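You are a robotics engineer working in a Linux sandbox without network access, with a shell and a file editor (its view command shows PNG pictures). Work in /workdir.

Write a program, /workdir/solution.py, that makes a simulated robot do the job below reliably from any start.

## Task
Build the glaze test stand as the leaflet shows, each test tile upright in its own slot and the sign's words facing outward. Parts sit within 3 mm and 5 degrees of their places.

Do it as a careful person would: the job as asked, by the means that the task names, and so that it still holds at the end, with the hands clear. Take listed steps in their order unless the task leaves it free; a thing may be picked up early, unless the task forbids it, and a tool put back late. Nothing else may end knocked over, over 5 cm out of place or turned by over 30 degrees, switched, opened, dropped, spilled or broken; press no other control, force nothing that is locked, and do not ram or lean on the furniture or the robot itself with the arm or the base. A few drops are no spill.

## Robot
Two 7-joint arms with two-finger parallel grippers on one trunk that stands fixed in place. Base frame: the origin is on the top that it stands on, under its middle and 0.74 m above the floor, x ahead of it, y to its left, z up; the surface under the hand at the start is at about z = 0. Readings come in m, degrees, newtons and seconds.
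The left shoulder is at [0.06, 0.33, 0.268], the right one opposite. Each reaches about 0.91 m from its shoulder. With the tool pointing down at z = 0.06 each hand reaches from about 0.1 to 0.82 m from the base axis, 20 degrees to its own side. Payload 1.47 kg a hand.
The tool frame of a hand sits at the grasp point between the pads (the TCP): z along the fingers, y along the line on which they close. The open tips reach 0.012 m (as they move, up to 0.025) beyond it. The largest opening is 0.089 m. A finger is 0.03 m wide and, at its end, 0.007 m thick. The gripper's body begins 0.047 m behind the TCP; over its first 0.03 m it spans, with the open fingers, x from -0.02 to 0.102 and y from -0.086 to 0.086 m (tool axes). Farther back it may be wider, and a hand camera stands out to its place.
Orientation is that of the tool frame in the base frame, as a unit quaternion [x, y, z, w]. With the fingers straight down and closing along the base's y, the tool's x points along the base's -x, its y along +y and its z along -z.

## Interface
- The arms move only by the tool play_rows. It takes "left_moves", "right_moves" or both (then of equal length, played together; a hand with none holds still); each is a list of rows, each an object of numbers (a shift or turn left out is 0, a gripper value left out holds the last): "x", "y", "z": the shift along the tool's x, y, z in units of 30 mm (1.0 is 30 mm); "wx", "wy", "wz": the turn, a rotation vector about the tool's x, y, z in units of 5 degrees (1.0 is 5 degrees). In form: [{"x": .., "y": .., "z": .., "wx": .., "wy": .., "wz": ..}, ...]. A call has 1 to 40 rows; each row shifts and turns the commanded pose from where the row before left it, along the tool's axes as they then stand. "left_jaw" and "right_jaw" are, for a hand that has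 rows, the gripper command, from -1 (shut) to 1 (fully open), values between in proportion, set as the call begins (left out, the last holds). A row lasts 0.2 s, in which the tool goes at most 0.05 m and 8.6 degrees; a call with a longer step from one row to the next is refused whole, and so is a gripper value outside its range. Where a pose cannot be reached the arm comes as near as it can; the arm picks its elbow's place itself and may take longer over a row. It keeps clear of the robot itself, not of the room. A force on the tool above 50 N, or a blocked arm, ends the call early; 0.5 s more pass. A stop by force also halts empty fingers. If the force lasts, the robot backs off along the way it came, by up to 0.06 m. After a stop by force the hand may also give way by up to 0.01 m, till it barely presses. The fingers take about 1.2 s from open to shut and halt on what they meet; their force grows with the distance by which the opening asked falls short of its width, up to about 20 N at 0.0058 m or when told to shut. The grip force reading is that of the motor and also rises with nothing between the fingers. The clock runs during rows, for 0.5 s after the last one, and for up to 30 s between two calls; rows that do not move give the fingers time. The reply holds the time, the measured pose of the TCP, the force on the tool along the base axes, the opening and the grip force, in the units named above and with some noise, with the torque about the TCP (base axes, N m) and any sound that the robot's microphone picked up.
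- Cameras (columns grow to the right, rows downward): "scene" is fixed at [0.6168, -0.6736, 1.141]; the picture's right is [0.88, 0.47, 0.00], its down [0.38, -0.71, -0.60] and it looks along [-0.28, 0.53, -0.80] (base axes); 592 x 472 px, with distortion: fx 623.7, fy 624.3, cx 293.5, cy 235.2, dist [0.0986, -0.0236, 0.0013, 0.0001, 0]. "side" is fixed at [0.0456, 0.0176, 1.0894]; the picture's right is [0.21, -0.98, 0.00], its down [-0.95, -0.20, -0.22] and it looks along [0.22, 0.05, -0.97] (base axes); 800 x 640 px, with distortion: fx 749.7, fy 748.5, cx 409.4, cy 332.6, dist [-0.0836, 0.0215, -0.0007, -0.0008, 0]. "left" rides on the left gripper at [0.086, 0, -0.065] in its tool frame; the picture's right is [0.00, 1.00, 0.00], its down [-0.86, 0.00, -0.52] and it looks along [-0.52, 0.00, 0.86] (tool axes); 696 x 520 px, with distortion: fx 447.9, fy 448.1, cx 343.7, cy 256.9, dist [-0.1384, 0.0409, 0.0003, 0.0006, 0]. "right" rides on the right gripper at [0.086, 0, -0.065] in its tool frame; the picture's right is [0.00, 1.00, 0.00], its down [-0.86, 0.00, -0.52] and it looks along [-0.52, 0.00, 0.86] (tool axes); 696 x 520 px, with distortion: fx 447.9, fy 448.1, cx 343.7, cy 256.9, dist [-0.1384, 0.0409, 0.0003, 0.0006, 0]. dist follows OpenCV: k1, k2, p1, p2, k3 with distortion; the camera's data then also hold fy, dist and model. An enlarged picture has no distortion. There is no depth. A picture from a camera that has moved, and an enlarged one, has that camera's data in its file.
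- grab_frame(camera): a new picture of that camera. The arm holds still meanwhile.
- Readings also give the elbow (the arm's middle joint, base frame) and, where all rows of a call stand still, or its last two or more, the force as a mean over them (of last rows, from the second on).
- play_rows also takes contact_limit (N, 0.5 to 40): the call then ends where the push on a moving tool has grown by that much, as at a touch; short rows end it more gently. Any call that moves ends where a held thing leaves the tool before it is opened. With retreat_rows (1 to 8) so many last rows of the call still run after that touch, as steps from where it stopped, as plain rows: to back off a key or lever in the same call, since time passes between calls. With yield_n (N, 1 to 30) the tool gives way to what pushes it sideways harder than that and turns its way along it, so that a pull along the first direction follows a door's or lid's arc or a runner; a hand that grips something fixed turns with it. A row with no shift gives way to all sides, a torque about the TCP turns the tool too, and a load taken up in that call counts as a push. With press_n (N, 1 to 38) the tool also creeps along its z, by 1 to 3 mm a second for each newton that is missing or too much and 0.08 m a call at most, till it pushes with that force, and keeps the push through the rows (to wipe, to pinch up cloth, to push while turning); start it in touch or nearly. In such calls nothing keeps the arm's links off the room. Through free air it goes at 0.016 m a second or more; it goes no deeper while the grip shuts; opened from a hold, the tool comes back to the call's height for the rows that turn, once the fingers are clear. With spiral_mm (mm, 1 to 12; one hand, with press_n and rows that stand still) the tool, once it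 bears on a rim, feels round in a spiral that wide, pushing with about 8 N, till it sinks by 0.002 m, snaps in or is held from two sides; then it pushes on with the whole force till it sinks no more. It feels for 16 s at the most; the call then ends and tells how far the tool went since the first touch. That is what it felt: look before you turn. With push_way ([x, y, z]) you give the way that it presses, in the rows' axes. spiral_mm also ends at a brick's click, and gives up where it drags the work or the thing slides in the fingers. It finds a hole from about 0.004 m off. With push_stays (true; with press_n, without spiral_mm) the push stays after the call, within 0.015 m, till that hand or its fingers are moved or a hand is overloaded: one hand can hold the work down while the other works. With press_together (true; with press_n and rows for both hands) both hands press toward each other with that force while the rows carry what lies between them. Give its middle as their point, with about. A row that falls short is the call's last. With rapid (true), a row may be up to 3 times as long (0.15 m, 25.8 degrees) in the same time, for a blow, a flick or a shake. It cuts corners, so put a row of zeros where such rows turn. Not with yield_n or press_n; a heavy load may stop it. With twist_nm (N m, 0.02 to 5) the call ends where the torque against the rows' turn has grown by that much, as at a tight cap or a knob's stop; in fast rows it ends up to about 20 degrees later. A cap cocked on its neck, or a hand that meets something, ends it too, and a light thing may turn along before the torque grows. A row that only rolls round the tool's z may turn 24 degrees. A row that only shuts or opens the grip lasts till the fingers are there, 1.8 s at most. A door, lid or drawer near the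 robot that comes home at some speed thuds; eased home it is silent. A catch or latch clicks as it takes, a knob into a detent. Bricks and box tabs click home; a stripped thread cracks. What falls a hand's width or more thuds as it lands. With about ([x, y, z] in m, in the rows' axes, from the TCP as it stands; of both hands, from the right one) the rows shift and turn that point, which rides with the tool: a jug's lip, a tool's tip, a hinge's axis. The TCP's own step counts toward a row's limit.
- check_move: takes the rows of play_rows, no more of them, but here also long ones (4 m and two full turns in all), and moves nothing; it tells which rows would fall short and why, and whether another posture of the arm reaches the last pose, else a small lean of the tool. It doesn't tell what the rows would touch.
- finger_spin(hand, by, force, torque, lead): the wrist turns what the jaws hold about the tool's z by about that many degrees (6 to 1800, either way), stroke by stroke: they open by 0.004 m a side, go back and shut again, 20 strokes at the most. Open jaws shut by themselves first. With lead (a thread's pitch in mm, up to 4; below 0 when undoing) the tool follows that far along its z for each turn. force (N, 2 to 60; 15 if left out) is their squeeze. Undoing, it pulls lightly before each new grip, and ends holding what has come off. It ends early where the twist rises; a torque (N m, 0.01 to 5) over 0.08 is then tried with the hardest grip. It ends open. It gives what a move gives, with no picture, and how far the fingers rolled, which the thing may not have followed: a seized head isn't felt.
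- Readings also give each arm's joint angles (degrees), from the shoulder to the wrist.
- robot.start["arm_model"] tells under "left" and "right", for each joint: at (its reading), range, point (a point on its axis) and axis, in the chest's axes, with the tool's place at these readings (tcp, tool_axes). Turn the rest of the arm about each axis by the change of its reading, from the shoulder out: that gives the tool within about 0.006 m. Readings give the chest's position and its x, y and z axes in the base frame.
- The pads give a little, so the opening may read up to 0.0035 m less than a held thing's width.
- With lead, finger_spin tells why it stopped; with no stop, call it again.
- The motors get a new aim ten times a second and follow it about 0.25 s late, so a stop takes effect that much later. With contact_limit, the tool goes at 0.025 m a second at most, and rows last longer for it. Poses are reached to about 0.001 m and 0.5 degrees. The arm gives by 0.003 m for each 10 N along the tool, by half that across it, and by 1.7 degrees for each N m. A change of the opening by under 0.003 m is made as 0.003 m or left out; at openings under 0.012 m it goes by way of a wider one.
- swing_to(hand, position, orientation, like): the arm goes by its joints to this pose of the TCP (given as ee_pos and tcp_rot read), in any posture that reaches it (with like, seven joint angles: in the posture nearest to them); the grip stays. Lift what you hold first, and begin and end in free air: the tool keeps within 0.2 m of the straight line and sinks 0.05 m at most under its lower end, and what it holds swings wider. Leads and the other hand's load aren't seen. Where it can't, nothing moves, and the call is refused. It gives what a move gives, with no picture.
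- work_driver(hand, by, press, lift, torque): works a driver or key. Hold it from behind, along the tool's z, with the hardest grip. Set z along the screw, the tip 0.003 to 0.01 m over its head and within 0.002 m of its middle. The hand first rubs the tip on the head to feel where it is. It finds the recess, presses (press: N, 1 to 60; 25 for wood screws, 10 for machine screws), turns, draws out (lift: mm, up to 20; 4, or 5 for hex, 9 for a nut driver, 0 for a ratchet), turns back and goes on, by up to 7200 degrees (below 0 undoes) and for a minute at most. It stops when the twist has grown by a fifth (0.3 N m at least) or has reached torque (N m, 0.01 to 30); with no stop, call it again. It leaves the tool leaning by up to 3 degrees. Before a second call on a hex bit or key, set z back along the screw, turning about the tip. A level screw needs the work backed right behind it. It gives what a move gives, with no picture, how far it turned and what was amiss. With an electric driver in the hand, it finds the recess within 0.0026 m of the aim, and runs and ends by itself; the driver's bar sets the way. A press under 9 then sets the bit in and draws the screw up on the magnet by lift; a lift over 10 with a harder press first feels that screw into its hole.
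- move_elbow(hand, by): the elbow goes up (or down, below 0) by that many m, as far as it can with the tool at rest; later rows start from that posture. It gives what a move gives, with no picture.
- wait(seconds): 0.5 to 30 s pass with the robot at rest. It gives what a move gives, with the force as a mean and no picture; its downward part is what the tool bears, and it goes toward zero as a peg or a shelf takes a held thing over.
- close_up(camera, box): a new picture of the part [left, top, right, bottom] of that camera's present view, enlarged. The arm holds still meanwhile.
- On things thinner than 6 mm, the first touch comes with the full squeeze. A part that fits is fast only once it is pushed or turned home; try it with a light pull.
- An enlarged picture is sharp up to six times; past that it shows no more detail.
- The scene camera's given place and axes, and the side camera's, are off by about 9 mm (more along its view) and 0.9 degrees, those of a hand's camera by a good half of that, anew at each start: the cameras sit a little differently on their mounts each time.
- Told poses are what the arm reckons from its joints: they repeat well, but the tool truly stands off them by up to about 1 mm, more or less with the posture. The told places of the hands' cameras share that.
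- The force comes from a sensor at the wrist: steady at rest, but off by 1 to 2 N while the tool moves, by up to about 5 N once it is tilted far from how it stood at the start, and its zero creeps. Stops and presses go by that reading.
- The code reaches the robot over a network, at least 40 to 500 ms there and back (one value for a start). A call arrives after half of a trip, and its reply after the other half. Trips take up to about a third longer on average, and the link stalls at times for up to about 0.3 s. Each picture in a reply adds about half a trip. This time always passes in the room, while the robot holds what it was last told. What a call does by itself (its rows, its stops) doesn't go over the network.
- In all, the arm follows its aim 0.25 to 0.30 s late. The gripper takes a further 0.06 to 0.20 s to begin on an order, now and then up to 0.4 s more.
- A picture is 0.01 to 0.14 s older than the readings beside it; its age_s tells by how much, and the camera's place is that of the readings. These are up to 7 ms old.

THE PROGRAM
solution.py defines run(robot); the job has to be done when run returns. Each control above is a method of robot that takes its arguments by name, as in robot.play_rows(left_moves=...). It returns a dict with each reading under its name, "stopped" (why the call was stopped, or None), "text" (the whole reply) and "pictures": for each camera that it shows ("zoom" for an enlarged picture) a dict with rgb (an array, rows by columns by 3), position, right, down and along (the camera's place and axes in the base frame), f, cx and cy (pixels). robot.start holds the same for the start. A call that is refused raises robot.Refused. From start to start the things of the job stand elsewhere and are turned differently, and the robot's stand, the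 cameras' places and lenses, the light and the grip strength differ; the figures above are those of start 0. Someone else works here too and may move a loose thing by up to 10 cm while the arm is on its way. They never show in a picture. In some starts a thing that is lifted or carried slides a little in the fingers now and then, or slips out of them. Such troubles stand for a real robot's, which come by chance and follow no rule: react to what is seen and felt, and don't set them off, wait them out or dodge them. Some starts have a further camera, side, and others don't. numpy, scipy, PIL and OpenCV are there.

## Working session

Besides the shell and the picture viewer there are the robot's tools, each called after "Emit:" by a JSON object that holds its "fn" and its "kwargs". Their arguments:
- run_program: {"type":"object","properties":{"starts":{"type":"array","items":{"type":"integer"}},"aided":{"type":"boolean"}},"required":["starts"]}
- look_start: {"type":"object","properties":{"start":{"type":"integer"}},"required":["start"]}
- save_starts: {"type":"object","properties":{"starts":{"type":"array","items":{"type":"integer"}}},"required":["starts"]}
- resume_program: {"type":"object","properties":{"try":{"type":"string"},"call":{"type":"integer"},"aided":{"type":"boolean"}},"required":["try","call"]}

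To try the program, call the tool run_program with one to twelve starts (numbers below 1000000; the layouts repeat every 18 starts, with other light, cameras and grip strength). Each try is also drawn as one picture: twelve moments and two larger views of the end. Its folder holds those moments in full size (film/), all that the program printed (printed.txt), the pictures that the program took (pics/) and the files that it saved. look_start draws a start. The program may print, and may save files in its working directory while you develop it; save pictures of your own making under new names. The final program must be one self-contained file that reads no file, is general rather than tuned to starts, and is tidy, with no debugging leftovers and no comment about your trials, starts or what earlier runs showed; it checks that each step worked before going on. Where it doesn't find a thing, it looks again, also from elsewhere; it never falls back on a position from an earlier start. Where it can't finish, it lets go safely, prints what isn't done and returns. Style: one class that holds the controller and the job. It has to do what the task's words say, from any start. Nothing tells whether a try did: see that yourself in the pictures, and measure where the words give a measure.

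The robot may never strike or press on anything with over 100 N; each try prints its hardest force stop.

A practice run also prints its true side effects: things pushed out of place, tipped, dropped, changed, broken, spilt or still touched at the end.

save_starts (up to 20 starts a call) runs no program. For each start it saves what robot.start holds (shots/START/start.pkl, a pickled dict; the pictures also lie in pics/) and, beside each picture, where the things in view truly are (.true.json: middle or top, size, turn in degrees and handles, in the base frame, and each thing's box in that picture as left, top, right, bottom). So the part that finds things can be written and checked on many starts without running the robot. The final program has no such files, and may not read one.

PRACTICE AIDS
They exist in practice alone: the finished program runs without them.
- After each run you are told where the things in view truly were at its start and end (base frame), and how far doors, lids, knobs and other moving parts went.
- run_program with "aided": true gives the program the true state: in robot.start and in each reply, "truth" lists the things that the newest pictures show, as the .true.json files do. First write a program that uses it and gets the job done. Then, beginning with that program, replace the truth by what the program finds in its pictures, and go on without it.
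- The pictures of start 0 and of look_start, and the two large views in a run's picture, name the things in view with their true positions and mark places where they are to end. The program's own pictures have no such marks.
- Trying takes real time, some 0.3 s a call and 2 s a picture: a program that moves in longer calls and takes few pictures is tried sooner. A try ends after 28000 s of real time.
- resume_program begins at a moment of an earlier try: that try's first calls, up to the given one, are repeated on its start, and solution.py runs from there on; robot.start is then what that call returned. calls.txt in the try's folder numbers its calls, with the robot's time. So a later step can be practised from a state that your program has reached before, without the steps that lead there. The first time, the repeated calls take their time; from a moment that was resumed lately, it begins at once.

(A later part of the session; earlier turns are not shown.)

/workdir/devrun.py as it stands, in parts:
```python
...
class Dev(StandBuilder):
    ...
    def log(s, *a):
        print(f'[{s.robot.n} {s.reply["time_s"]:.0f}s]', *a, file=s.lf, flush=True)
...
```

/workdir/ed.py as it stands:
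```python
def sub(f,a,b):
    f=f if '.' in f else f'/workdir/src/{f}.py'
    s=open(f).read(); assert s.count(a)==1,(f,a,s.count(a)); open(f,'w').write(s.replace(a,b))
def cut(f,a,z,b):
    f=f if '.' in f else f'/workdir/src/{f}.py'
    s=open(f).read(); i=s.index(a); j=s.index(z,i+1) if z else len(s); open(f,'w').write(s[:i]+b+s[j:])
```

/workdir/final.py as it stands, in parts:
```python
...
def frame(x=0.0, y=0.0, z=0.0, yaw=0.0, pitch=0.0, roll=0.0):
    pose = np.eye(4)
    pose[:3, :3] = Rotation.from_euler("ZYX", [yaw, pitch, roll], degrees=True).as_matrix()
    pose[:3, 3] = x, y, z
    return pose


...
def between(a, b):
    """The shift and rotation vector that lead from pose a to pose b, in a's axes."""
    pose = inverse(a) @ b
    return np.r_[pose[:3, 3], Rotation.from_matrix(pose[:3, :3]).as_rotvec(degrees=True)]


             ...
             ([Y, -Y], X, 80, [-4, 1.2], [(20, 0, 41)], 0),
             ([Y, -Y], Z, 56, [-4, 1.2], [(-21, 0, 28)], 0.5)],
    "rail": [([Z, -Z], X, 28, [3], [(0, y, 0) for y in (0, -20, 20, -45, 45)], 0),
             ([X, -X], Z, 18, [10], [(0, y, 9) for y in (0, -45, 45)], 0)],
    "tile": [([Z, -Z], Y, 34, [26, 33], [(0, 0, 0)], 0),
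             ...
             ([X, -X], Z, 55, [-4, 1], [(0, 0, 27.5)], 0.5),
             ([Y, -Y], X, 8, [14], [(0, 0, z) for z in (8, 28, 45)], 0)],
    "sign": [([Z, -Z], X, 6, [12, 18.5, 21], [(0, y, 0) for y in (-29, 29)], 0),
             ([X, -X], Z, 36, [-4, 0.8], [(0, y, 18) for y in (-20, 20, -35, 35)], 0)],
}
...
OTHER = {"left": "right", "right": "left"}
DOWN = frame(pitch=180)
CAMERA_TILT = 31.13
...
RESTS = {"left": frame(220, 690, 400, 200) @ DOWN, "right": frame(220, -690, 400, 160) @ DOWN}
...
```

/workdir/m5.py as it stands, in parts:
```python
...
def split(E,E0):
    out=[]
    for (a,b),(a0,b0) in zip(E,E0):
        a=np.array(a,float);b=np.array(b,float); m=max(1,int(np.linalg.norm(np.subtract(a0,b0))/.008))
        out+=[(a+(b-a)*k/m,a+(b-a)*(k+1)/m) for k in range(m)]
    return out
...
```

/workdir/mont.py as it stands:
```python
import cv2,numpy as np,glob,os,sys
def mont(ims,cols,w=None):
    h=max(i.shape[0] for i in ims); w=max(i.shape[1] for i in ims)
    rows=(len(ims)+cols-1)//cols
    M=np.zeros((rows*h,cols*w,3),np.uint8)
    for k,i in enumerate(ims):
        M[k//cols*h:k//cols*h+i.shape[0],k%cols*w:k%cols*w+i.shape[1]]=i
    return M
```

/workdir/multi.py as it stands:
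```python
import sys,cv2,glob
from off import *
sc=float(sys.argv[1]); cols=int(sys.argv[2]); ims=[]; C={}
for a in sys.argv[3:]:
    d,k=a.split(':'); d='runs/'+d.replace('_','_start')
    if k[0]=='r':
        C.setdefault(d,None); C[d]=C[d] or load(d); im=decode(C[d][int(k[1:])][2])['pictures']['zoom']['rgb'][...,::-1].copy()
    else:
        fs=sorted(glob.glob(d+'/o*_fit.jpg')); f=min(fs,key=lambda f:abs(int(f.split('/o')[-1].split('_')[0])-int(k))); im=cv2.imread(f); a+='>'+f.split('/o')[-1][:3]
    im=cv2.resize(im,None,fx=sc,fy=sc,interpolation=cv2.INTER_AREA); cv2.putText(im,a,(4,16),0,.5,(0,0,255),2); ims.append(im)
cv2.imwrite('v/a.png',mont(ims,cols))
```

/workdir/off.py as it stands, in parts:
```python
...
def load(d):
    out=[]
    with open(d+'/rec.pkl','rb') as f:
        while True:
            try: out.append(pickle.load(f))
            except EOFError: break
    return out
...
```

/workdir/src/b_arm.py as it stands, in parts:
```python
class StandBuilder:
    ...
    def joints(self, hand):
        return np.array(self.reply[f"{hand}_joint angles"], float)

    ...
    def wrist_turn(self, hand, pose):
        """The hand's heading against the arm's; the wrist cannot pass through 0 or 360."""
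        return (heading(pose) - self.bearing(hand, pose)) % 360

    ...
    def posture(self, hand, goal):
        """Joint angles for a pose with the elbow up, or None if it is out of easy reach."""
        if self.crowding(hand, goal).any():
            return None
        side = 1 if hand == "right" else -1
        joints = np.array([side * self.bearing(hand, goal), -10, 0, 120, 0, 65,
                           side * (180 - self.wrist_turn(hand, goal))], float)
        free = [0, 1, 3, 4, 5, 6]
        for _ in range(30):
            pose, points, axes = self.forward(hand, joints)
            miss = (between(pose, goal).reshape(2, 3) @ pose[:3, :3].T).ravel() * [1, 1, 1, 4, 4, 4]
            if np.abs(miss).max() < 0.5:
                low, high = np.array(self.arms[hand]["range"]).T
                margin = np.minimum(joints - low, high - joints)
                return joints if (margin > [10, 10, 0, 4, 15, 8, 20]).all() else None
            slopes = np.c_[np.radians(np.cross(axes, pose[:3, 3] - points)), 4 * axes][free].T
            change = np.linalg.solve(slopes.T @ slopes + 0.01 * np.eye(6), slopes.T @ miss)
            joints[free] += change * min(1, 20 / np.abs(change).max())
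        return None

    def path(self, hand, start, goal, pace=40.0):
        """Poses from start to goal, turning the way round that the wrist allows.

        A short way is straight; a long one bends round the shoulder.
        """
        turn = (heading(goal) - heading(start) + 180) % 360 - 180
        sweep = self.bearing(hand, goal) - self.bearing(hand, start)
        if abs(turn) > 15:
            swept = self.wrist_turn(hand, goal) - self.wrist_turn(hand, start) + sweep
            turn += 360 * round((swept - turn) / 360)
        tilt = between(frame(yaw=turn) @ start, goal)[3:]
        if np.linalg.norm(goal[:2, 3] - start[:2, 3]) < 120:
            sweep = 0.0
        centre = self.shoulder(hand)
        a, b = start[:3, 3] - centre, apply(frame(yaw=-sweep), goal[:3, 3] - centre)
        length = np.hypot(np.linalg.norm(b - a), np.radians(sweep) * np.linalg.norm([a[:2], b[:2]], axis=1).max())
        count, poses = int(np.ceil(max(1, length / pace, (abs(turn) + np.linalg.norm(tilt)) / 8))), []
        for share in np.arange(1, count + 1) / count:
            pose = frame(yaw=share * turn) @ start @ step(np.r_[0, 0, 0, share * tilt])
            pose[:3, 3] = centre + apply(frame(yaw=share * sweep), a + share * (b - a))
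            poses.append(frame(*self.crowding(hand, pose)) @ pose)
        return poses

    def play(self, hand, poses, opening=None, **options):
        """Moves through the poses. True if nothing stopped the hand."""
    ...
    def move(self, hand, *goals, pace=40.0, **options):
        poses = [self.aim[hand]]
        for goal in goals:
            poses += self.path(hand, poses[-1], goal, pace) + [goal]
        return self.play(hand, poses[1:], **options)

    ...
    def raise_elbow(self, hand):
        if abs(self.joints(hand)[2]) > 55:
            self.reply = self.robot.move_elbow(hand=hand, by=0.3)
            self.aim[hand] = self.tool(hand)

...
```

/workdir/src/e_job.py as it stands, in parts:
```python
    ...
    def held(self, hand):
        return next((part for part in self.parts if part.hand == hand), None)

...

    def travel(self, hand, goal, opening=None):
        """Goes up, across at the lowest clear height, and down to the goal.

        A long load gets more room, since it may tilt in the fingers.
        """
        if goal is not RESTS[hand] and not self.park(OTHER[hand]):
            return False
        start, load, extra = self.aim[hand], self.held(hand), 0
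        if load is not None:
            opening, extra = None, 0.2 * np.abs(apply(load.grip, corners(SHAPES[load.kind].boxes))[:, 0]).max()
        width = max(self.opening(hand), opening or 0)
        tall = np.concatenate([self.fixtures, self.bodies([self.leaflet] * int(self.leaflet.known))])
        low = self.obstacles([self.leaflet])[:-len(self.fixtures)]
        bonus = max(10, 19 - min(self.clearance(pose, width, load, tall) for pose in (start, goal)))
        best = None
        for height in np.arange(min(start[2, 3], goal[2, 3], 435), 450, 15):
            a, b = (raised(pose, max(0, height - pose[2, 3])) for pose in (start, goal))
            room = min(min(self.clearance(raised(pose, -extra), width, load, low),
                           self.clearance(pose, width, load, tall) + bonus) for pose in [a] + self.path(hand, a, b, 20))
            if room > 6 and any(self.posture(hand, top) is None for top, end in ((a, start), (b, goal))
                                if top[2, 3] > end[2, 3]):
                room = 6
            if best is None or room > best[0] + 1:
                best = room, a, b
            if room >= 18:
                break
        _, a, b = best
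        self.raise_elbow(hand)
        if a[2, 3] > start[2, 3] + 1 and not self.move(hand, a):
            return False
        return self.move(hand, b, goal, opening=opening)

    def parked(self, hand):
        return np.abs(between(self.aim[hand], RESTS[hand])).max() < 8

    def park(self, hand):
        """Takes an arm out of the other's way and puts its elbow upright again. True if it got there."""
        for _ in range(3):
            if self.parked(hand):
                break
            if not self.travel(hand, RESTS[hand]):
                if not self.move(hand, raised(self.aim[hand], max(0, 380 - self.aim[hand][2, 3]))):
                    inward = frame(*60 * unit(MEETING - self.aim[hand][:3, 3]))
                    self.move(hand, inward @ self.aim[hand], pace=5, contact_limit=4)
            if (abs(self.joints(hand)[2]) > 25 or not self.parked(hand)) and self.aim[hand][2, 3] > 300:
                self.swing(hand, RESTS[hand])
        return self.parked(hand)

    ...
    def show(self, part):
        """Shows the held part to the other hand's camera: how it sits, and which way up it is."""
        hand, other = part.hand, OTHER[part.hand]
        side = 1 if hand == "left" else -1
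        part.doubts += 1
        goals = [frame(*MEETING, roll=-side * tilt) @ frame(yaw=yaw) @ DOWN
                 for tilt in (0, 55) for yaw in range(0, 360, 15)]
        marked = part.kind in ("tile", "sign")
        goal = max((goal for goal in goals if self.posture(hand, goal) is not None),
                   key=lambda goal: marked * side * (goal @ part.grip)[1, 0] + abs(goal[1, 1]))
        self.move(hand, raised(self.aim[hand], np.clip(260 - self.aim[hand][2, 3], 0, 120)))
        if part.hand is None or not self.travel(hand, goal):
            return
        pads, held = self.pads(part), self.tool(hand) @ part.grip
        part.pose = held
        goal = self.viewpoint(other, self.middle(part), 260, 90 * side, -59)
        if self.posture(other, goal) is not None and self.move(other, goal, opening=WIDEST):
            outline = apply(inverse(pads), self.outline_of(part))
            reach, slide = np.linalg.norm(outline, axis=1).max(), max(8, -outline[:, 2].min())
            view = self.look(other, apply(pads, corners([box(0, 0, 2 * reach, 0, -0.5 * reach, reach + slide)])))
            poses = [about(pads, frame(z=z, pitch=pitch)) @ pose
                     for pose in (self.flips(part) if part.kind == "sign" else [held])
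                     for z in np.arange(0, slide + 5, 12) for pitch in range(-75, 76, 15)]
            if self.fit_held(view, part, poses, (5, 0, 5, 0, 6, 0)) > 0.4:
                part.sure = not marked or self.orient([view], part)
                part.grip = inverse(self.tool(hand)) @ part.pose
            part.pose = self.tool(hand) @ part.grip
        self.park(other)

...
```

View /workdir/v/a.png

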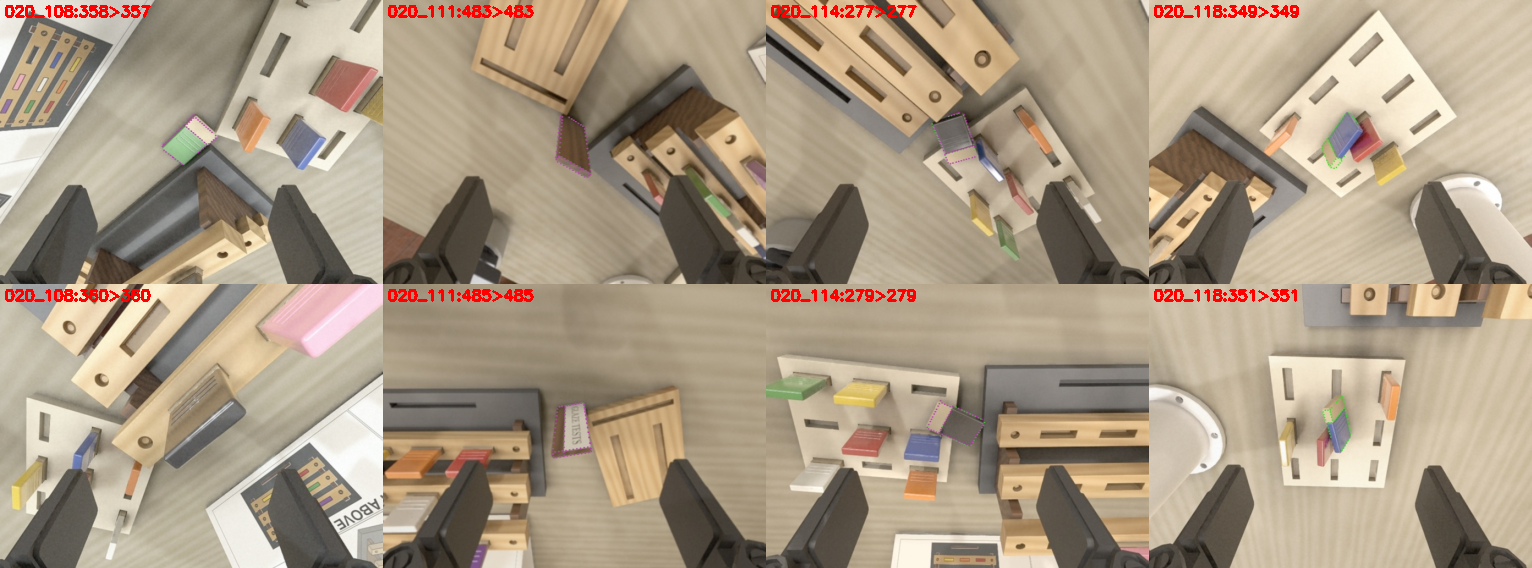

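```bash
cd /workdir && for d in runs/01[4-9]_start* runs/020*; do [ -f $d/log.txt ] && awk -v d=$(basename $d) '$3=="PLAN"{name=$4; k=substr($1,2); n[name]++; again=(name==prev && searched)} $3=="SEARCH"{searched=1; prev=$4} $3=="DONE"{searched=0} $3=="LOST"{printf "%s %s%s lost@%s(+%d) %s %s %s %s\n", d, name, again?"(regrasp)":"", substr($1,2), substr($1,2)-k, $4,$5,$6,$7}' $d/log.txt; done | sed 's/time_s://' | cut -c1-100; ls -d runs/01[4-9]_start* | wc -l
```

```text
016_start13 side lost@44(+9) [412.3 87.4 109.3] 
016_start2 sign lost@281(+12) [292.9 259.4 155. ]
018_start11 sign lost@344(+46) [343.2 202.2 100.1] 
018_start13 sign lost@321(+17) [252.7 48.2 67.5] 
019_start13 rail lost@127(+7) [367.3 531.3 52.9] 
019_start16 rail lost@96(+8) [330.6 192.7 169.9] 
019_start16 rail(regrasp) lost@123(+11) [357.1 181.1 64.3] 
019_start2 sign lost@371(+14) [401.6 174.3 259.9] 
019_start4 sign lost@347(+10) [285.3 245.4 75. ]
020_start114 sign(regrasp) lost@645(+9) [369.7 252.6 238.8] 
020_start125 blue(regrasp) lost@498(+9) [387.7 -60.2 347.9] 
43
```

```bash
cd /workdir && for a in "114 391 445" "125 390 430"; do set -- $a; echo "== $1"; ./L 020_start$1 $2 $3 130 | grep -v "ELBOW\|fit plinth"; done; python3 multi.py 0.55 4 020_114:406 020_114:410 020_114:607 020_125:404 020_125:408 020_125:513 020_108:78 020_108:82
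```

```text
== 114
[391 914s] INJECT yellow tile [292.53 62.83 85.07]
[393 916s] RESULT yellow tile loose
[404 952s] sight tile 22 0.47 61 [293.32 63.25 79.79] [-0.02 0. -1. ]
[411 984s] sight tile 2 0.41 88 [292.79 62.73 82.2 ] [ 0.01 -0. -1. ]
[411 984s] fit tile 1 0.64 226 [-0.02 -0.02 -0. 0. -0. -0.25]
[411 984s] SEARCH yellow tile True [292.77 62.74 82.2 ] up [ 0. -0. -1.] read True 19s
[411 984s] PLAN yellow tile ('hand_over', '', 'left', 34, array([12.91, 0. , -6.61]), 32, 3.0, 1.12) 3.4s
[414 1002s] fit tile 1 0.45 30 [-3.88 -0. -0. -0. 0. 1.6 ]
[414 1002s] fit tile 1 0.45 30 [-0. 0. -0. -0. 0. 0.02]
[416 1005s] fit tile 1 0.40 30 [ 2.01 -0. 0. -0. 0. 0.11]
[425 1028s] sight tile 22 0.42 54 [292.58 62.97 81.89] [ 0.01 -0.01 -1. ]
[431 1060s] sight tile 2 0.40 94 [292.84 62.61 82.03] [ 0.01 -0.01 -1. ]
[431 1060s] fit tile 1 0.64 231 [-0.03 -0.08 0. 0. -0. -0.35]
[431 1060s] SEARCH yellow tile True [292.81 62.7 82.03] up [ 0. -0. -1.] read True 21s
[431 1060s] PLAN yellow tile ('hand_over', '', 'left', 34, array([12.91, 0. , -6.61]), 32, 3.0, 1.12) 4.0s
[434 1080s] fit tile 1 0.76 30 [-0.67 0. -0. -0. 0. 0.48]
[434 1080s] fit tile 1 0.77 30 [-0. -0. -0. -0. 0. 0.01]
[436 1083s] fit tile 1 0.54 30 [-0.49 -0. -0. -0. 0. 0.16]
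[436 1083s] fit tile 1 0.53 30 [-0. -0. -0. -0. 0. 0.02]
[438 1087s] STOP left [-0.55 1.93 -6.08 -0.15 0.05 -0.06] [0.9, 8.0, 13.7] None [ -3.4 10.9 40.2 126.2 13.2 71.4 -147.7]
[438 1087s] jaw 0 3.7 [0.9, 8.0, 13.7] [ -3.4 10.9 40.2 126.2 13.2 71.4 -147.7]
[439 1090s] jaw 42 42.2 [0.3, -0.4, -0.3] [ -3.4 10.8 40.2 126.1 13.2 71.6 -147.8]
[440 1092s] STOP left [ 0.27 -1.71 6.06 -0. 0. -0. ] [0.3, -0.4, 0.0] None [ -4.6 2.3 40.5 120.9 17.4 83.9 -148.3]
[440 1092s] PLAN yellow tile ('hand_over', '', 'left', 34, array([12.91, 0. , -6.61]), 32, 3.0, 0.72) 3.7s
[442 1103s] fit tile 1 0.44 59 [ 0.5 0.55 0. -0. 0. 0.34]
[442 1103s] fit tile 1 0.44 59 [ 0. -0. 0. -0. 0. 0.03]
[444 1106s] fit tile 1 0.00 0 [0. 0. 0. 0. 0. 0.]
== 125
[390 1071s] INJECT blue tile [ 295.11 -317.27 30.9 ]
[398 1092s] sight tile 22 0.42 52 [ 294.31 -317.75 48.95] [-0.01 -0.03 -1. ]
[404 1122s] sight tile 2 0.36 79 [ 294.77 -317.83 48.95] [ 0.01 0. -1. ]
[404 1122s] fit tile 1 0.57 241 [-0.01 -0.03 -0. -0. -0. 0.08]
[404 1122s] SEARCH blue tile True [ 294.76 -317.86 48.95] up [ 0. 0. -1.] read True 19s
[404 1122s] PLAN blue tile ('hand_over', '', 'right', 34, array([-12.91, 0. , -6.61]), 32, 3.0, 1.12) 5.2s
[406 1132s] fit tile 1 0.46 70 [-0.09 0. -0. 0. 0. -0.2 ]
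[406 1132s] fit tile 1 0.46 70 [ 0. 0. 0. 0. 0. -0.03]
[408 1135s] fit tile 1 0.40 60 [-0.41 -0.08 -0. -0. -0. 0.2 ]
[414 1154s] sight tile 22 0.41 52 [ 294.01 -317.89 48.56] [-0.01 -0.03 -1. ]
[420 1186s] sight tile 2 0.37 85 [ 294.88 -317.65 47.92] [ 0. 0.01 -1. ]
[420 1186s] fit tile 1 0.53 240 [-0.01 0.08 0. 0. 0. -0.12]
[420 1186s] SEARCH blue tile True [ 294.93 -317.58 47.92] up [ 0. 0. -1.] read True 21s
[420 1186s] PLAN blue tile ('hand_over', '', 'right', 34, array([-12.91, 0. , -6.61]), 32, 3.0, 1.12) 5.5s
[422 1197s] fit tile 1 0.42 60 [-0.1 -0.14 -0. 0. 0. -0.58]
[422 1197s] fit tile 1 0.42 60 [-0. 0. 0. 0. 0. -0.03]
[424 1200s] fit tile 1 0.34 60 [-0.15 0.02 0. -0. -0. 0.01]
[430 1218s] sight tile 22 0.40 50 [ 294.01 -317.95 48.04] [ 0.03 0.03 -1. ]
```

View /workdir/v/a.png

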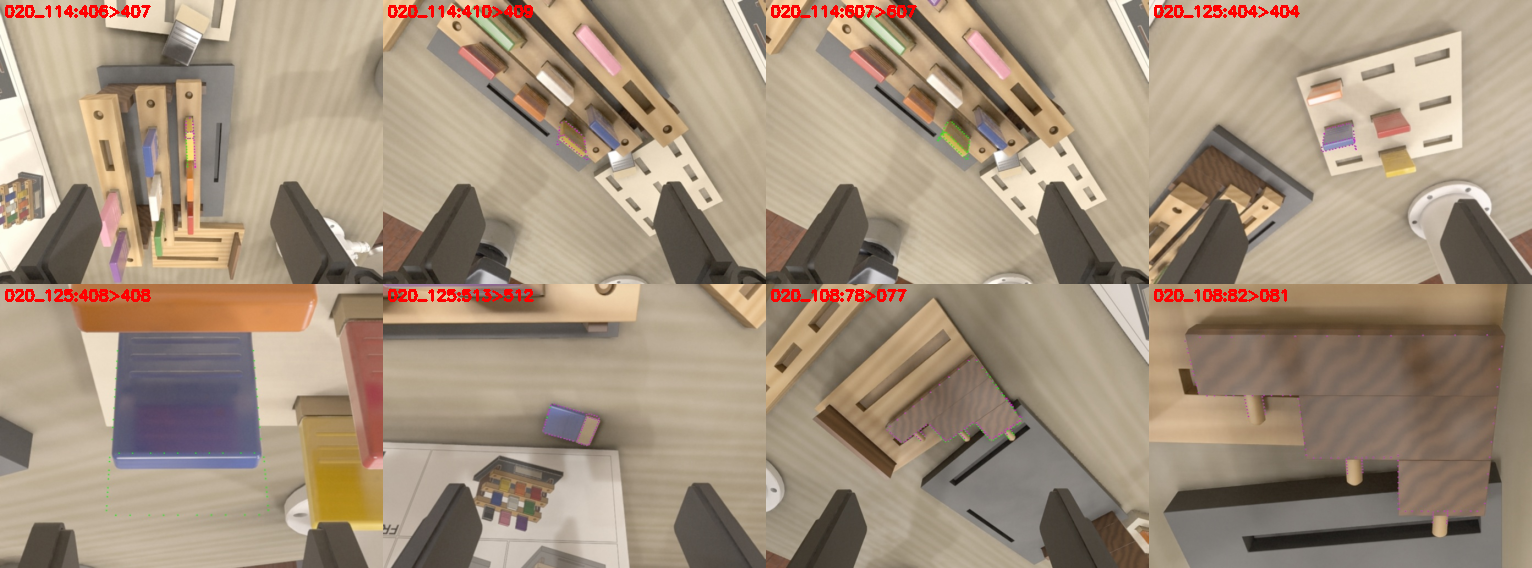

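```bash
cd /workdir && for a in "111 124 137" "112 92 128" "125 660 690"; do set -- $a; echo "== $1"; ./L 020_start$1 $2 $3 125 | grep -v "ELBOW\|fit plinth\|measure"; done; python3 multi.py 0.5 4 020_111:127 020_111:131 020_112:103 020_112:113 020_112:117 020_125:675 020_125:680 020_125:683
```

```text
== 111
[124 323s] HELD rail ('place', 'plinth', 'left', 28, array([-0. , -5.49, 30.6 ]), 12, 3.0, 3.0) 0.0s
[127 330s] grip rail 4 0.65 [ 0.02 0.19 -0.63 2.09 -0. -0.06]
[127 330s] RESULT rail held
[131 340s] grip rail 33 0.33 [ 0. 0.24 -0.09 2.33 -0. 0. ]
[132 347s] SHOWN rail False
[136 354s] grip rail 33 0.28 [ 0. -13.88 9.29 -77.35 0. -0. ]
[137 361s] SHOWN rail False
== 112
[93 292s] grip side 4 0.76 [ 0.37 0.01 1.21 0. 0.3 -0.13]
[95 295s] grip side 4 0.71 [ 2.27 -0.28 -1.16 -0.22 -1.39 -0.09]
[97 298s] grip side 4 0.77 [ 1.81 -0.35 -0.35 -0.32 -0.75 -0.22]
[99 301s] grip side 4 0.78 [ 2.51 -0.28 -1.22 -0.22 -1.47 -0.13]
[101 304s] grip side 4 0.76 [ 2.82 -0.66 -0.9 -0.42 -1.44 -0.03]
[103 306s] grip side 4 0.74 [ 2.28 -0.22 -2.18 -0.2 -1.77 -0.08]
[105 311s] STOP right stopped in row [ -0.94 0.11 -10.25 -0.19 0.15 -0. ] [-0.2, 0.0, 1.2] 8 
[107 314s] RESULT side jam
[107 314s] HELD side ('place', 'plinth', 'right', 10, array([ 6.76, 0.5 , 66.62]), 7, 3.0, 3.0) 0.0s
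[111 318s] grip side 4 0.66 [ 0.67 -0.37 0.19 -0.34 -0.15 -0.33]
[113 322s] grip side 4 0.65 [ 3.76 -0.65 -0.57 -0.53 -1.63 -0.43]
[113 322s] RESULT side held
[117 335s] grip side 55 0.65 [-13.84 -0.31 4.35 -0.1 7.31 0.22]
[118 343s] SHOWN side True
[118 343s] HELD side ('place', 'plinth', 'right', 10, array([12.15, 0.66, 64.11]), 0, 3.0, 3.0) 0.0s
[120 349s] grip side 4 0.56 [ 1.6 -0.46 2.92 -0.37 0.03 -0.24]
[122 353s] grip side 4 0.58 [ 2.91 0.99 -1.48 0.74 -1.7 0.54]
[124 356s] grip side 4 0.70 [ 2.24 -0.27 0.07 -0.15 -1. -0.18]
[126 359s] grip side 4 0.69 [ 2.7 -0.1 -0.97 -0.13 -1.38 -0.21]
[127 362s] STOP right stopped in row [ 0.22 0.76 -0.3 0.21 -0.2 0.07] [0.2, 0.5, 0.2] 4 
[127 362s] RESULT side held
== 125
[660 1990s] jaw 14 14.0 [0.4, -0.5, -0.1] [ -5.8 -27. 23.2 138.3 74. 69.7 75.3]
[663 2000s] HANDED sign True 6 [ 0. -42.06 40.85]
[663 2000s] HELD sign ('place', 'block', 'left', 6, array([ 0. , -42.01, 41.28]), 56, 3.0, 1.43) 4.8s
[666 2014s] grip sign 1 0.85 [-0.15 0.34 0.45 0.05 -0.01 0.07]
[666 2014s] fit block 1 0.93 88 [ 2.95 -0.32 0. 0. 0. 0.16]
[666 2014s] fit block 1 0.93 88 [ 0. -0. 0. 0. 0. 0.]
[668 2018s] grip sign 1 0.84 [-0.01 -0.13 0.2 0.02 -0. 0.02]
[668 2018s] fit block 1 0.92 76 [0.21 0.22 0. 0. 0. 0.01]
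[669 2022s] STOP left stopped in row [ 3.26 -0.56 -5.88 0.08 -0.03 0.04] [0.9, -0.2, 0.6] 8 
[671 2024s] RESULT sign jam
[675 2034s] grip sign 88 0.93 [ -0. -0.42 39.45 178.76 0. -0. ]
[676 2044s] SHOWN sign False
[680 2056s] grip sign 132 0.74 [ 0. -0.44 0.37 0.18 0. -0. ]
[681 2068s] SHOWN sign True
[681 2068s] HELD sign ('hand_over', '', 'left', 6, array([ -0.19, -41.36, -0.42]), 0, 3.0, -2.32) 6.7s
[683 2079s] grip sign 1 0.00 [ 0. 0. -0. -0. -0. 0.]
[683 2079s] HANDED sign False 6 [ 0. 15.94 40.85]
[687 2090s] grip sign 132 0.72 [ 0. -0.5 -0.64 0.03 0. -0. ]
[688 2102s] SHOWN sign True
[688 2102s] HELD sign ('hand_over', '', 'left', 6, array([ -0.4 , -41.27, -0.56]), 0, 3.0, -2.32) 6.1s
[690 2114s] grip sign 1 0.00 [0. 0. 0. 0. 0. 0.]
[690 2114s] HANDED sign False 6 [ 0. 15.94 40.85]
```

View /workdir/v/a.png

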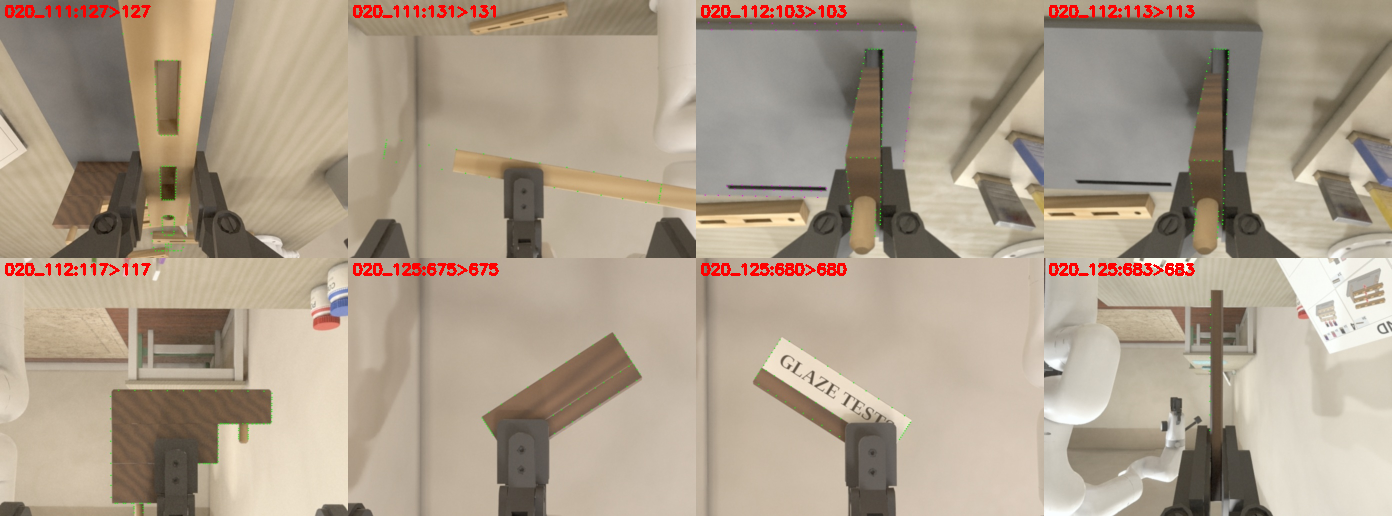

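```bash
cd /workdir && for a in "111 116 123" "125 625 659"; do set -- $a; echo "== $1"; ./L 020_start$1 $2 $3 145 | grep -v "ELBOW\|fit plinth\|measure"; done; grep "find rail" runs/020_start111/log.txt | head; python3 multi.py 0.5 4 020_111:119 020_111:121 020_125:636 020_125:638 020_125:640 020_125:643 020_125:655 020_125:657
```

```text
== 111
[117 310s] fit side 1 0.77 151 [-0.9 -0.55 -0.7 -0.25 0.34 -0.54]
[117 310s] RESULT side seated
[117 310s] DONE side
[117 310s] PLAN rail ('place', 'plinth', 'left', 28, array([ 0. , -5.14, 30.3 ]), 12, 3.0, 2.76) 0.1s
[119 314s] fit rail 1 0.94 117 [-1.21 1.96 0. 0. 0. -0.05]
[119 314s] fit rail 1 0.94 117 [-0. 0. 0. 0. 0. -0.]
[121 317s] fit rail 1 0.44 116 [-2.18 -2.13 0. 0. 0. -0.12]
[121 317s] fit rail 1 0.61 116 [-0.15 -0.01 0. 0. 0. -0.94]
[123 322s] jaw 0 28.0 [0.0, -0.1, 0.2] [ 25.6 -5.5 -22.3 159.9 -3.8 37.2 2.3]
== 125
[625 1858s] RESULT sign loose
[626 1863s] STOP right stopped in row [-9.22 -1.41 10.09 -1.86 -0.64 35.31] [0.4, -0.9, 0.4] None 
[634 1887s] sight sign 22 0.33 46 [235.79 199.84 35.39] [-0.09 0.01 -1. ]
[640 1923s] sight sign 4 0.35 57 [234.18 199.51 32.4 ] [-0.1 0.01 -1. ]
[640 1923s] SEARCH sign True [234.18 199.51 32.4 ] up [-0.1 0.01 -1. ] read True 22s
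[640 1923s] PLAN sign ('hand_over', '', 'right', 6, array([ 0. , 15.94, -4.85]), 33, 3.0, -3.47) 8.3s
[643 1948s] fit sign 1 0.80 28 [-2.49 1.44 0.26 -0.06 0.01 -0.65]
[643 1948s] fit sign 1 0.80 28 [ 0. 0. -0. -0. 0. -0.]
[645 1951s] fit sign 1 0.88 22 [-0.02 -1.06 -0.01 0.01 -0. 0.14]
[645 1951s] fit sign 1 0.88 22 [ 0.01 -0.01 -0. 0. -0. 0.02]
[647 1956s] jaw 0 6.0 [0.6, -1.1, 0.2] [ 42. 28.9 30. 120.5 -89.1 23.1 88.8]
[648 1958s] HELD sign ('hand_over', '', 'right', 6, array([-0. , 16.43, -5.33]), 33, 3.0, -2.32) 6.4s
[651 1972s] grip sign 1 0.74 [-0.11 0.47 -0.08 -0.02 0.01 0.02]
[652 1974s] jaw 88.7 88.8 [0.6, -0.2, -0.2] [-59.4 -14.8 -5.7 104.3 -1. 90.5 -44.7]
[655 1980s] fit sign 1 0.87 32 [-1.35 1.41 4.31 1.74 1.05 0.04]
[657 1982s] fit sign 1 0.88 31 [-0.03 -0.26 0.93 0.3 0.06 -0.02]
[659 1989s] jaw 0 6.0 [0.2, 0.4, -0.2] [-33.4 -36.8 37.8 129.7 77.6 89.9 80. ]
[18 28s] find rail False [-0.  0.  0.] 0.0
[18 28s] find rail False [-0.  0.  0.] 0.0
[18 28s] find rail False [-0.  0.  0.] 0.0
[21 53s] find rail True [319.34 315.11   0.  ] 86.5
[21 53s] find rail True [204.83 259.63   0.  ] 89.4
[21 53s] find rail True [391.79 416.96   0.  ] 112.9
```

View /workdir/v/a.png

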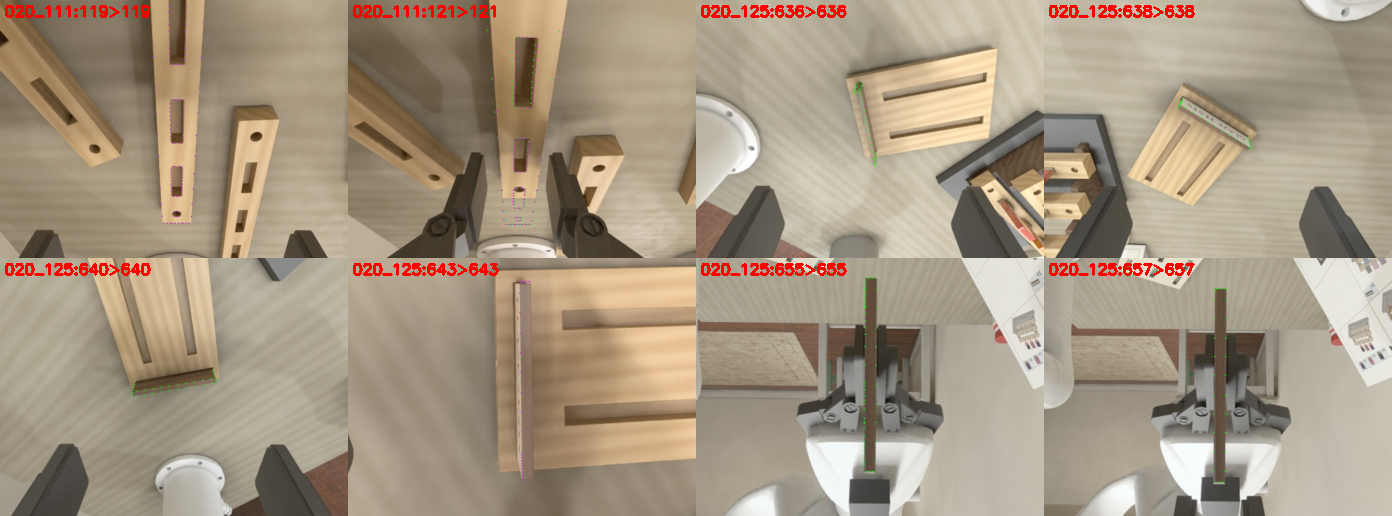

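```bash
cd /workdir && cat > t_conf.py <<'E'
import re,glob,numpy as np,collections
from off import *
S=collections.defaultdict(list)
for d in sorted(glob.glob('runs/0[12][90]_start*')):
    if not glob.glob(d+'/looks.pkl'): continue
    looks={}
    with open(d+'/looks.pkl','rb') as f:
        while True:
            try: l=pickle.load(f); looks[l[0]]=l[2]
            except EOFError: break
    T=open(d+'/log.txt').read(); searched=False; byk=collections.defaultdict(list)
    for ln in T.split('\n'):
        if 'SEARCH' in ln: searched=True
        if 'DONE' in ln or 'GAVEUP' in ln: searched=False
        m=re.match(r'\[(\d+) \d+s\]\s+fit (\w+) (\d+) ([\d.]+) (-?\d+) \[(.*)\]',ln)
        if m and int(m[1]) in looks and looks[int(m[1])][0]=='confirm':
            byk[int(m[1])].append((m[2],float(m[4]),np.array(m[6].split(),float),searched))
    for k,v in byk.items():
        close=k-2 in byk
        if d.endswith('110') and 370<k<470: continue
        S[v[-1][0],'loose' if v[0][3] else 'fresh','close' if close else 'far'].append((v[0][1],v[-1][1],np.linalg.norm(sum(x[2] for x in v)[:2]) if v[0][0]==v[-1][0] else np.linalg.norm(v[-1][2][:2]),d[5:],k))
for k,v in sorted(S.items()):
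    a=np.array([x[:3] for x in v]); print(k,len(v),'root',np.sort(a[:,0])[:5],'own',np.sort(a[:,1])[:8],np.median(a[:,1]).round(2),'shift',np.sort(a[:,2])[-4:].round(1))
for k,v in sorted(S.items()):
    if k[1]=='fresh': print(k,[(x[3],x[4],x[1]) for x in v if x[1]<0.56])
E
python3 t_conf.py
```

```text
('block', 'fresh', 'far') 1 root [0.26] own [0.26] 0.26 shift [4.7]
('rail', 'fresh', 'close') 68 root [0.02 0.05 0.14 0.2  0.23] own [0.02 0.05 0.14 0.2  0.23 0.61 0.75 0.78] 0.87 shift [0.9 2.  3.2 3.5]
('rail', 'fresh', 'far') 68 root [0.83 0.87 0.88 0.88 0.89] own [0.83 0.88 0.88 0.88 0.89 0.89 0.89 0.89] 0.93 shift [3.7 4.1 4.1 4.6]
('rail', 'loose', 'close') 9 root [0.78 0.84 0.87 0.87 0.87] own [0.78 0.84 0.87 0.87 0.87 0.87 0.88 0.92] 0.87 shift [0.3 0.3 0.3 0.4]
('rail', 'loose', 'far') 9 root [0.87 0.91 0.91 0.93 0.93] own [0.87 0.91 0.91 0.93 0.93 0.94 0.94 0.95] 0.93 shift [0.4 0.5 0.7 0.7]
('setter', 'fresh', 'close') 1 root [0.39] own [0.39] 0.39 shift [0.1]
('side', 'fresh', 'close') 44 root [0.64 0.66 0.66 0.7  0.71] own [0.7  0.7  0.7  0.71 0.72 0.72 0.72 0.73] 0.76 shift [0.4 0.4 0.5 0.5]
('side', 'fresh', 'far') 44 root [0.71 0.71 0.72 0.72 0.73] own [0.67 0.69 0.7  0.71 0.72 0.72 0.73 0.73] 0.77 shift [0.4 0.4 0.6 0.7]
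('side', 'loose', 'close') 17 root [0.32 0.34 0.34 0.46 0.53] own [0.32 0.34 0.34 0.5  0.52 0.6  0.63 0.71] 0.72 shift [0.6 0.7 1.1 1.2]
('side', 'loose', 'far') 17 root [0.44 0.45 0.47 0.56 0.56] own [0.44 0.45 0.47 0.56 0.56 0.69 0.72 0.75] 0.75 shift [0.7 0.8 0.9 1.9]
('sign', 'fresh', 'close') 21 root [0.59 0.63 0.67 0.68 0.68] own [0.63 0.67 0.72 0.73 0.75 0.78 0.78 0.79] 0.81 shift [0.3 0.3 0.4 0.8]
('sign', 'fresh', 'far') 21 root [0.67 0.67 0.69 0.72 0.74] own [0.71 0.72 0.74 0.74 0.76 0.77 0.78 0.78] 0.81 shift [0.4 0.5 0.9 1. ]
('sign', 'loose', 'close') 13 root [0.56 0.58 0.64 0.65 0.69] own [0.56 0.64 0.75 0.78 0.79 0.81 0.81 0.81] 0.81 shift [0.8 0.9 1.  1.1]
('sign', 'loose', 'far') 13 root [0.64 0.71 0.73 0.74 0.75] own [0.62 0.73 0.74 0.76 0.8  0.8  0.8  0.81] 0.8 shift [1.2 1.4 1.5 2.9]
('tile', 'fresh', 'close') 183 root [0.45 0.51 0.57 0.58 0.59] own [0.5  0.52 0.56 0.57 0.58 0.58 0.59 0.6 ] 0.79 shift [0.6 0.6 0.7 0.9]
('tile', 'fresh', 'far') 188 root [0.62 0.62 0.64 0.7  0.72] own [0.21 0.31 0.54 0.54 0.57 0.62 0.62 0.62] 0.82 shift [1.  1.2 1.2 2.2]
('tile', 'loose', 'close') 36 root [0.   0.26 0.31 0.32 0.34] own [0.   0.26 0.31 0.32 0.34 0.35 0.38 0.4 ] 0.6 shift [0.9 0.9 1.  2. ]
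('tile', 'loose', 'far') 43 root [0.12 0.36 0.37 0.38 0.38] own [0.12 0.36 0.37 0.38 0.38 0.4  0.4  0.41] 0.56 shift [1.7 2.1 3.9 7.8]
('block', 'fresh', 'far') [('020_start110', 86, 0.26)]
('rail', 'fresh', 'close') [('019_start3', 84, 0.14), ('019_start6', 82, 0.23), ('020_start108', 242, 0.02), ('020_start110', 154, 0.05), ('020_start125', 131, 0.2)]
('rail', 'fresh', 'far') []
('setter', 'fresh', 'close') [('020_start124', 474, 0.39)]
('side', 'fresh', 'close') []
('side', 'fresh', 'far') []
('sign', 'fresh', 'close') []
('sign', 'fresh', 'far') []
('tile', 'fresh', 'close') [('020_start111', 356, 0.52), ('020_start112', 473, 0.5)]
('tile', 'fresh', 'far') [('019_start4', 232, 0.54), ('019_start6', 239, 0.54), ('020_start124', 472, 0.31), ('020_start124', 478, 0.21)]
```

```bash
cd /workdir && cp -r src old/src020 && python3 - <<'E'
from ed import *
# grasps
sub('a_head','''             ([Y, -Y], Z, 56, [-4, 1.2], [(-21, 0, 28)], 0.5)],''','''             ([Y, -Y], Z, 56, [-4, 1.2], [(-21, 0, 28)], 0.5),
             ([X, -X, -Z], Y, 10, [80], [(20, 0, 18)], 0.5)],''')
sub('a_head','''             ([X, -X], Z, 18, [10], [(0, y, 9) for y in (0, -45, 45)], 0)],''','''             ([X, -X], Z, 18, [10], [(0, y, 9) for y in (0, -45, 45)], 0),
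             ([Y, -Y], X, 28, [195], [(0, 0, 9)], 0.5)],''')
sub('a_head','''             ([Y, -Y], X, 8, [14], [(0, 0, z) for z in (8, 28, 45)], 0)],''','''             ([Y, -Y], X, 8, [14], [(0, 0, z) for z in (8, 28, 45)], 0),
             ([Y, -Y], Z, 55, [14], [(0, 0, 27.5)], 0.5)],''')
sub('a_head','''[(0, y, 18) for y in (-20, 20, -35, 35)], 0)],''','''[(0, y, 18) for y in (-20, 20, -35, 35)], 0),
             ([Y, -Y], X, 6, [75], [(0, 0, 18)], 0),
             ([Y, -Y], Z, 36, [75], [(0, 0, 18)], 0.5)],''')
# wrist winding
sub('b_arm','''        if abs(turn) > 15:
            swept = self.wrist_turn(hand, goal) - self.wrist_turn(hand, start) + sweep
            turn += 360 * round((swept - turn) / 360)
''','''        if abs(turn) > 15 or abs(turn - sweep) > 45:
            by_joint = 180 - SIDE[hand] * self.joints(hand)[6]
            wound = by_joint + (self.wrist_turn(hand, start) - by_joint + 180) % 360 - 180
            turn += 360 * round((self.wrist_turn(hand, goal) - wound + sweep - turn) / 360)
''')
sub('b_arm','''        side = 1 if hand == "right" else -1
''','''        side = SIDE[hand]
''')
sub('a_head','''DOWN = frame(pitch=180)''','''SIDE = {"left": -1, "right": 1}
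DOWN = frame(pitch=180)''')
sub('e_job','''        side = 1 if hand == "left" else -1
''','''        side = SIDE[other]
''')
# travel
sub('e_job','''    def travel(self, hand, goal, opening=None):
        """Goes up, across at the lowest clear height, and down to the goal.

        A long load gets more room, since it may tilt in the fingers.
        """
        if goal is not RESTS[hand] and not self.park(OTHER[hand]):
            return False
''','''    def travel(self, hand, goal, opening=None):
        """Takes a hand to a goal, by way of its resting place if the arm is twisted or gets stuck."""
        load = self.held(hand)
        if not self.park(OTHER[hand]):
            return False
        if load is None and self.elbow_lean(hand) > 35:
            self.park(hand)
        return (self.cross(hand, goal, opening)
                or self.held(hand) is load and self.park(hand) and self.cross(hand, goal, opening))

    def cross(self, hand, goal, opening=None):
        """Goes up, across at the lowest clear height, and down to the goal; goes back if it is stopped.

        A long load gets more room, since it may tilt in the fingers.
        """
''')
cut('e_job','''        self.raise_elbow(hand)
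        if a[2, 3]''','    def parked(','''        if a[2, 3] > start[2, 3] + 1 and not self.move(hand, a):
            return False
        way = self.path(hand, a, b) + [b] + self.path(hand, b, goal) + [goal]
        if self.play(hand, way, opening):
            return True
        if self.held(hand) is load:
            reached = np.argmin([np.linalg.norm(between(self.aim[hand], pose)) for pose in way])
            self.play(hand, way[:reached][::-1] + [a])
        return False

''')
sub('e_job','''            if not self.travel(hand, RESTS[hand]):''','''            if not self.cross(hand, RESTS[hand]):''')
E
python3 - <<'E'
from off import *
import collections
rows=[]
for d in sorted(glob.glob('runs/020_start*'))[:12]:
    L=load(d); st=L[0][2]
    for k,(n,kw,r) in enumerate(L):
        if n!='play_rows' or 'text' not in r: continue
        h='left' if 'left_moves' in kw else 'right'
        sh=np.array([60,330 if h=='left' else -330,268]); e=np.array(r[h+'_elbow'])*1000-sh; p=np.array(r[h+'_ee_pos'])*1000-sh
        from scipy.spatial.transform import Rotation as R
        w=p+R.from_quat(r[h+'_tcp_rot']).as_matrix()@[0,0,-150]
        n_=np.cross(w,[0,0,1]); n_/=np.linalg.norm(n_); u=np.cross(n_,w); u/=np.linalg.norm(u)
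        rows.append((np.degrees(np.arctan2(abs(e@n_),e@u)),abs(r[h+'_joint angles'][2]),r[h+'_elbow'][2],'out of reach' in r['text'],d[-3:],k))
a=np.array([r[:3] for r in rows]); print(np.percentile(a,[50,75,90,95,99],axis=0))
for lo in range(0,100,10):
    v=[r for r in rows if lo<=r[0]<lo+10]; print(lo,len(v),sum(r[3] for r in v),collections.Counter(r[4] for r in v).most_common(4))
E
```

```text
[[  9.91  31.4    0.55]
 [ 20.8   46.7    0.56]
 [ 45.96  67.3    0.56]
 [128.3  113.     0.56]
 [131.23 150.     0.57]]
0 2282 3 [('112', 248), ('114', 235), ('125', 235), ('124', 219)]
10 1064 3 [('125', 135), ('114', 120), ('112', 109), ('108', 100)]
20 464 2 [('123', 59), ('125', 55), ('116', 50), ('119', 44)]
30 180 0 [('108', 30), ('114', 24), ('124', 23), ('125', 17)]
40 119 0 [('108', 19), ('110', 15), ('111', 15), ('114', 12)]
50 80 0 [('110', 23), ('116', 12), ('125', 12), ('111', 9)]
60 25 0 [('125', 12), ('114', 4), ('108', 2), ('123', 2)]
70 6 0 [('108', 1), ('110', 1), ('114', 1), ('116', 1)]
80 0 0 []
90 0 0 []
```

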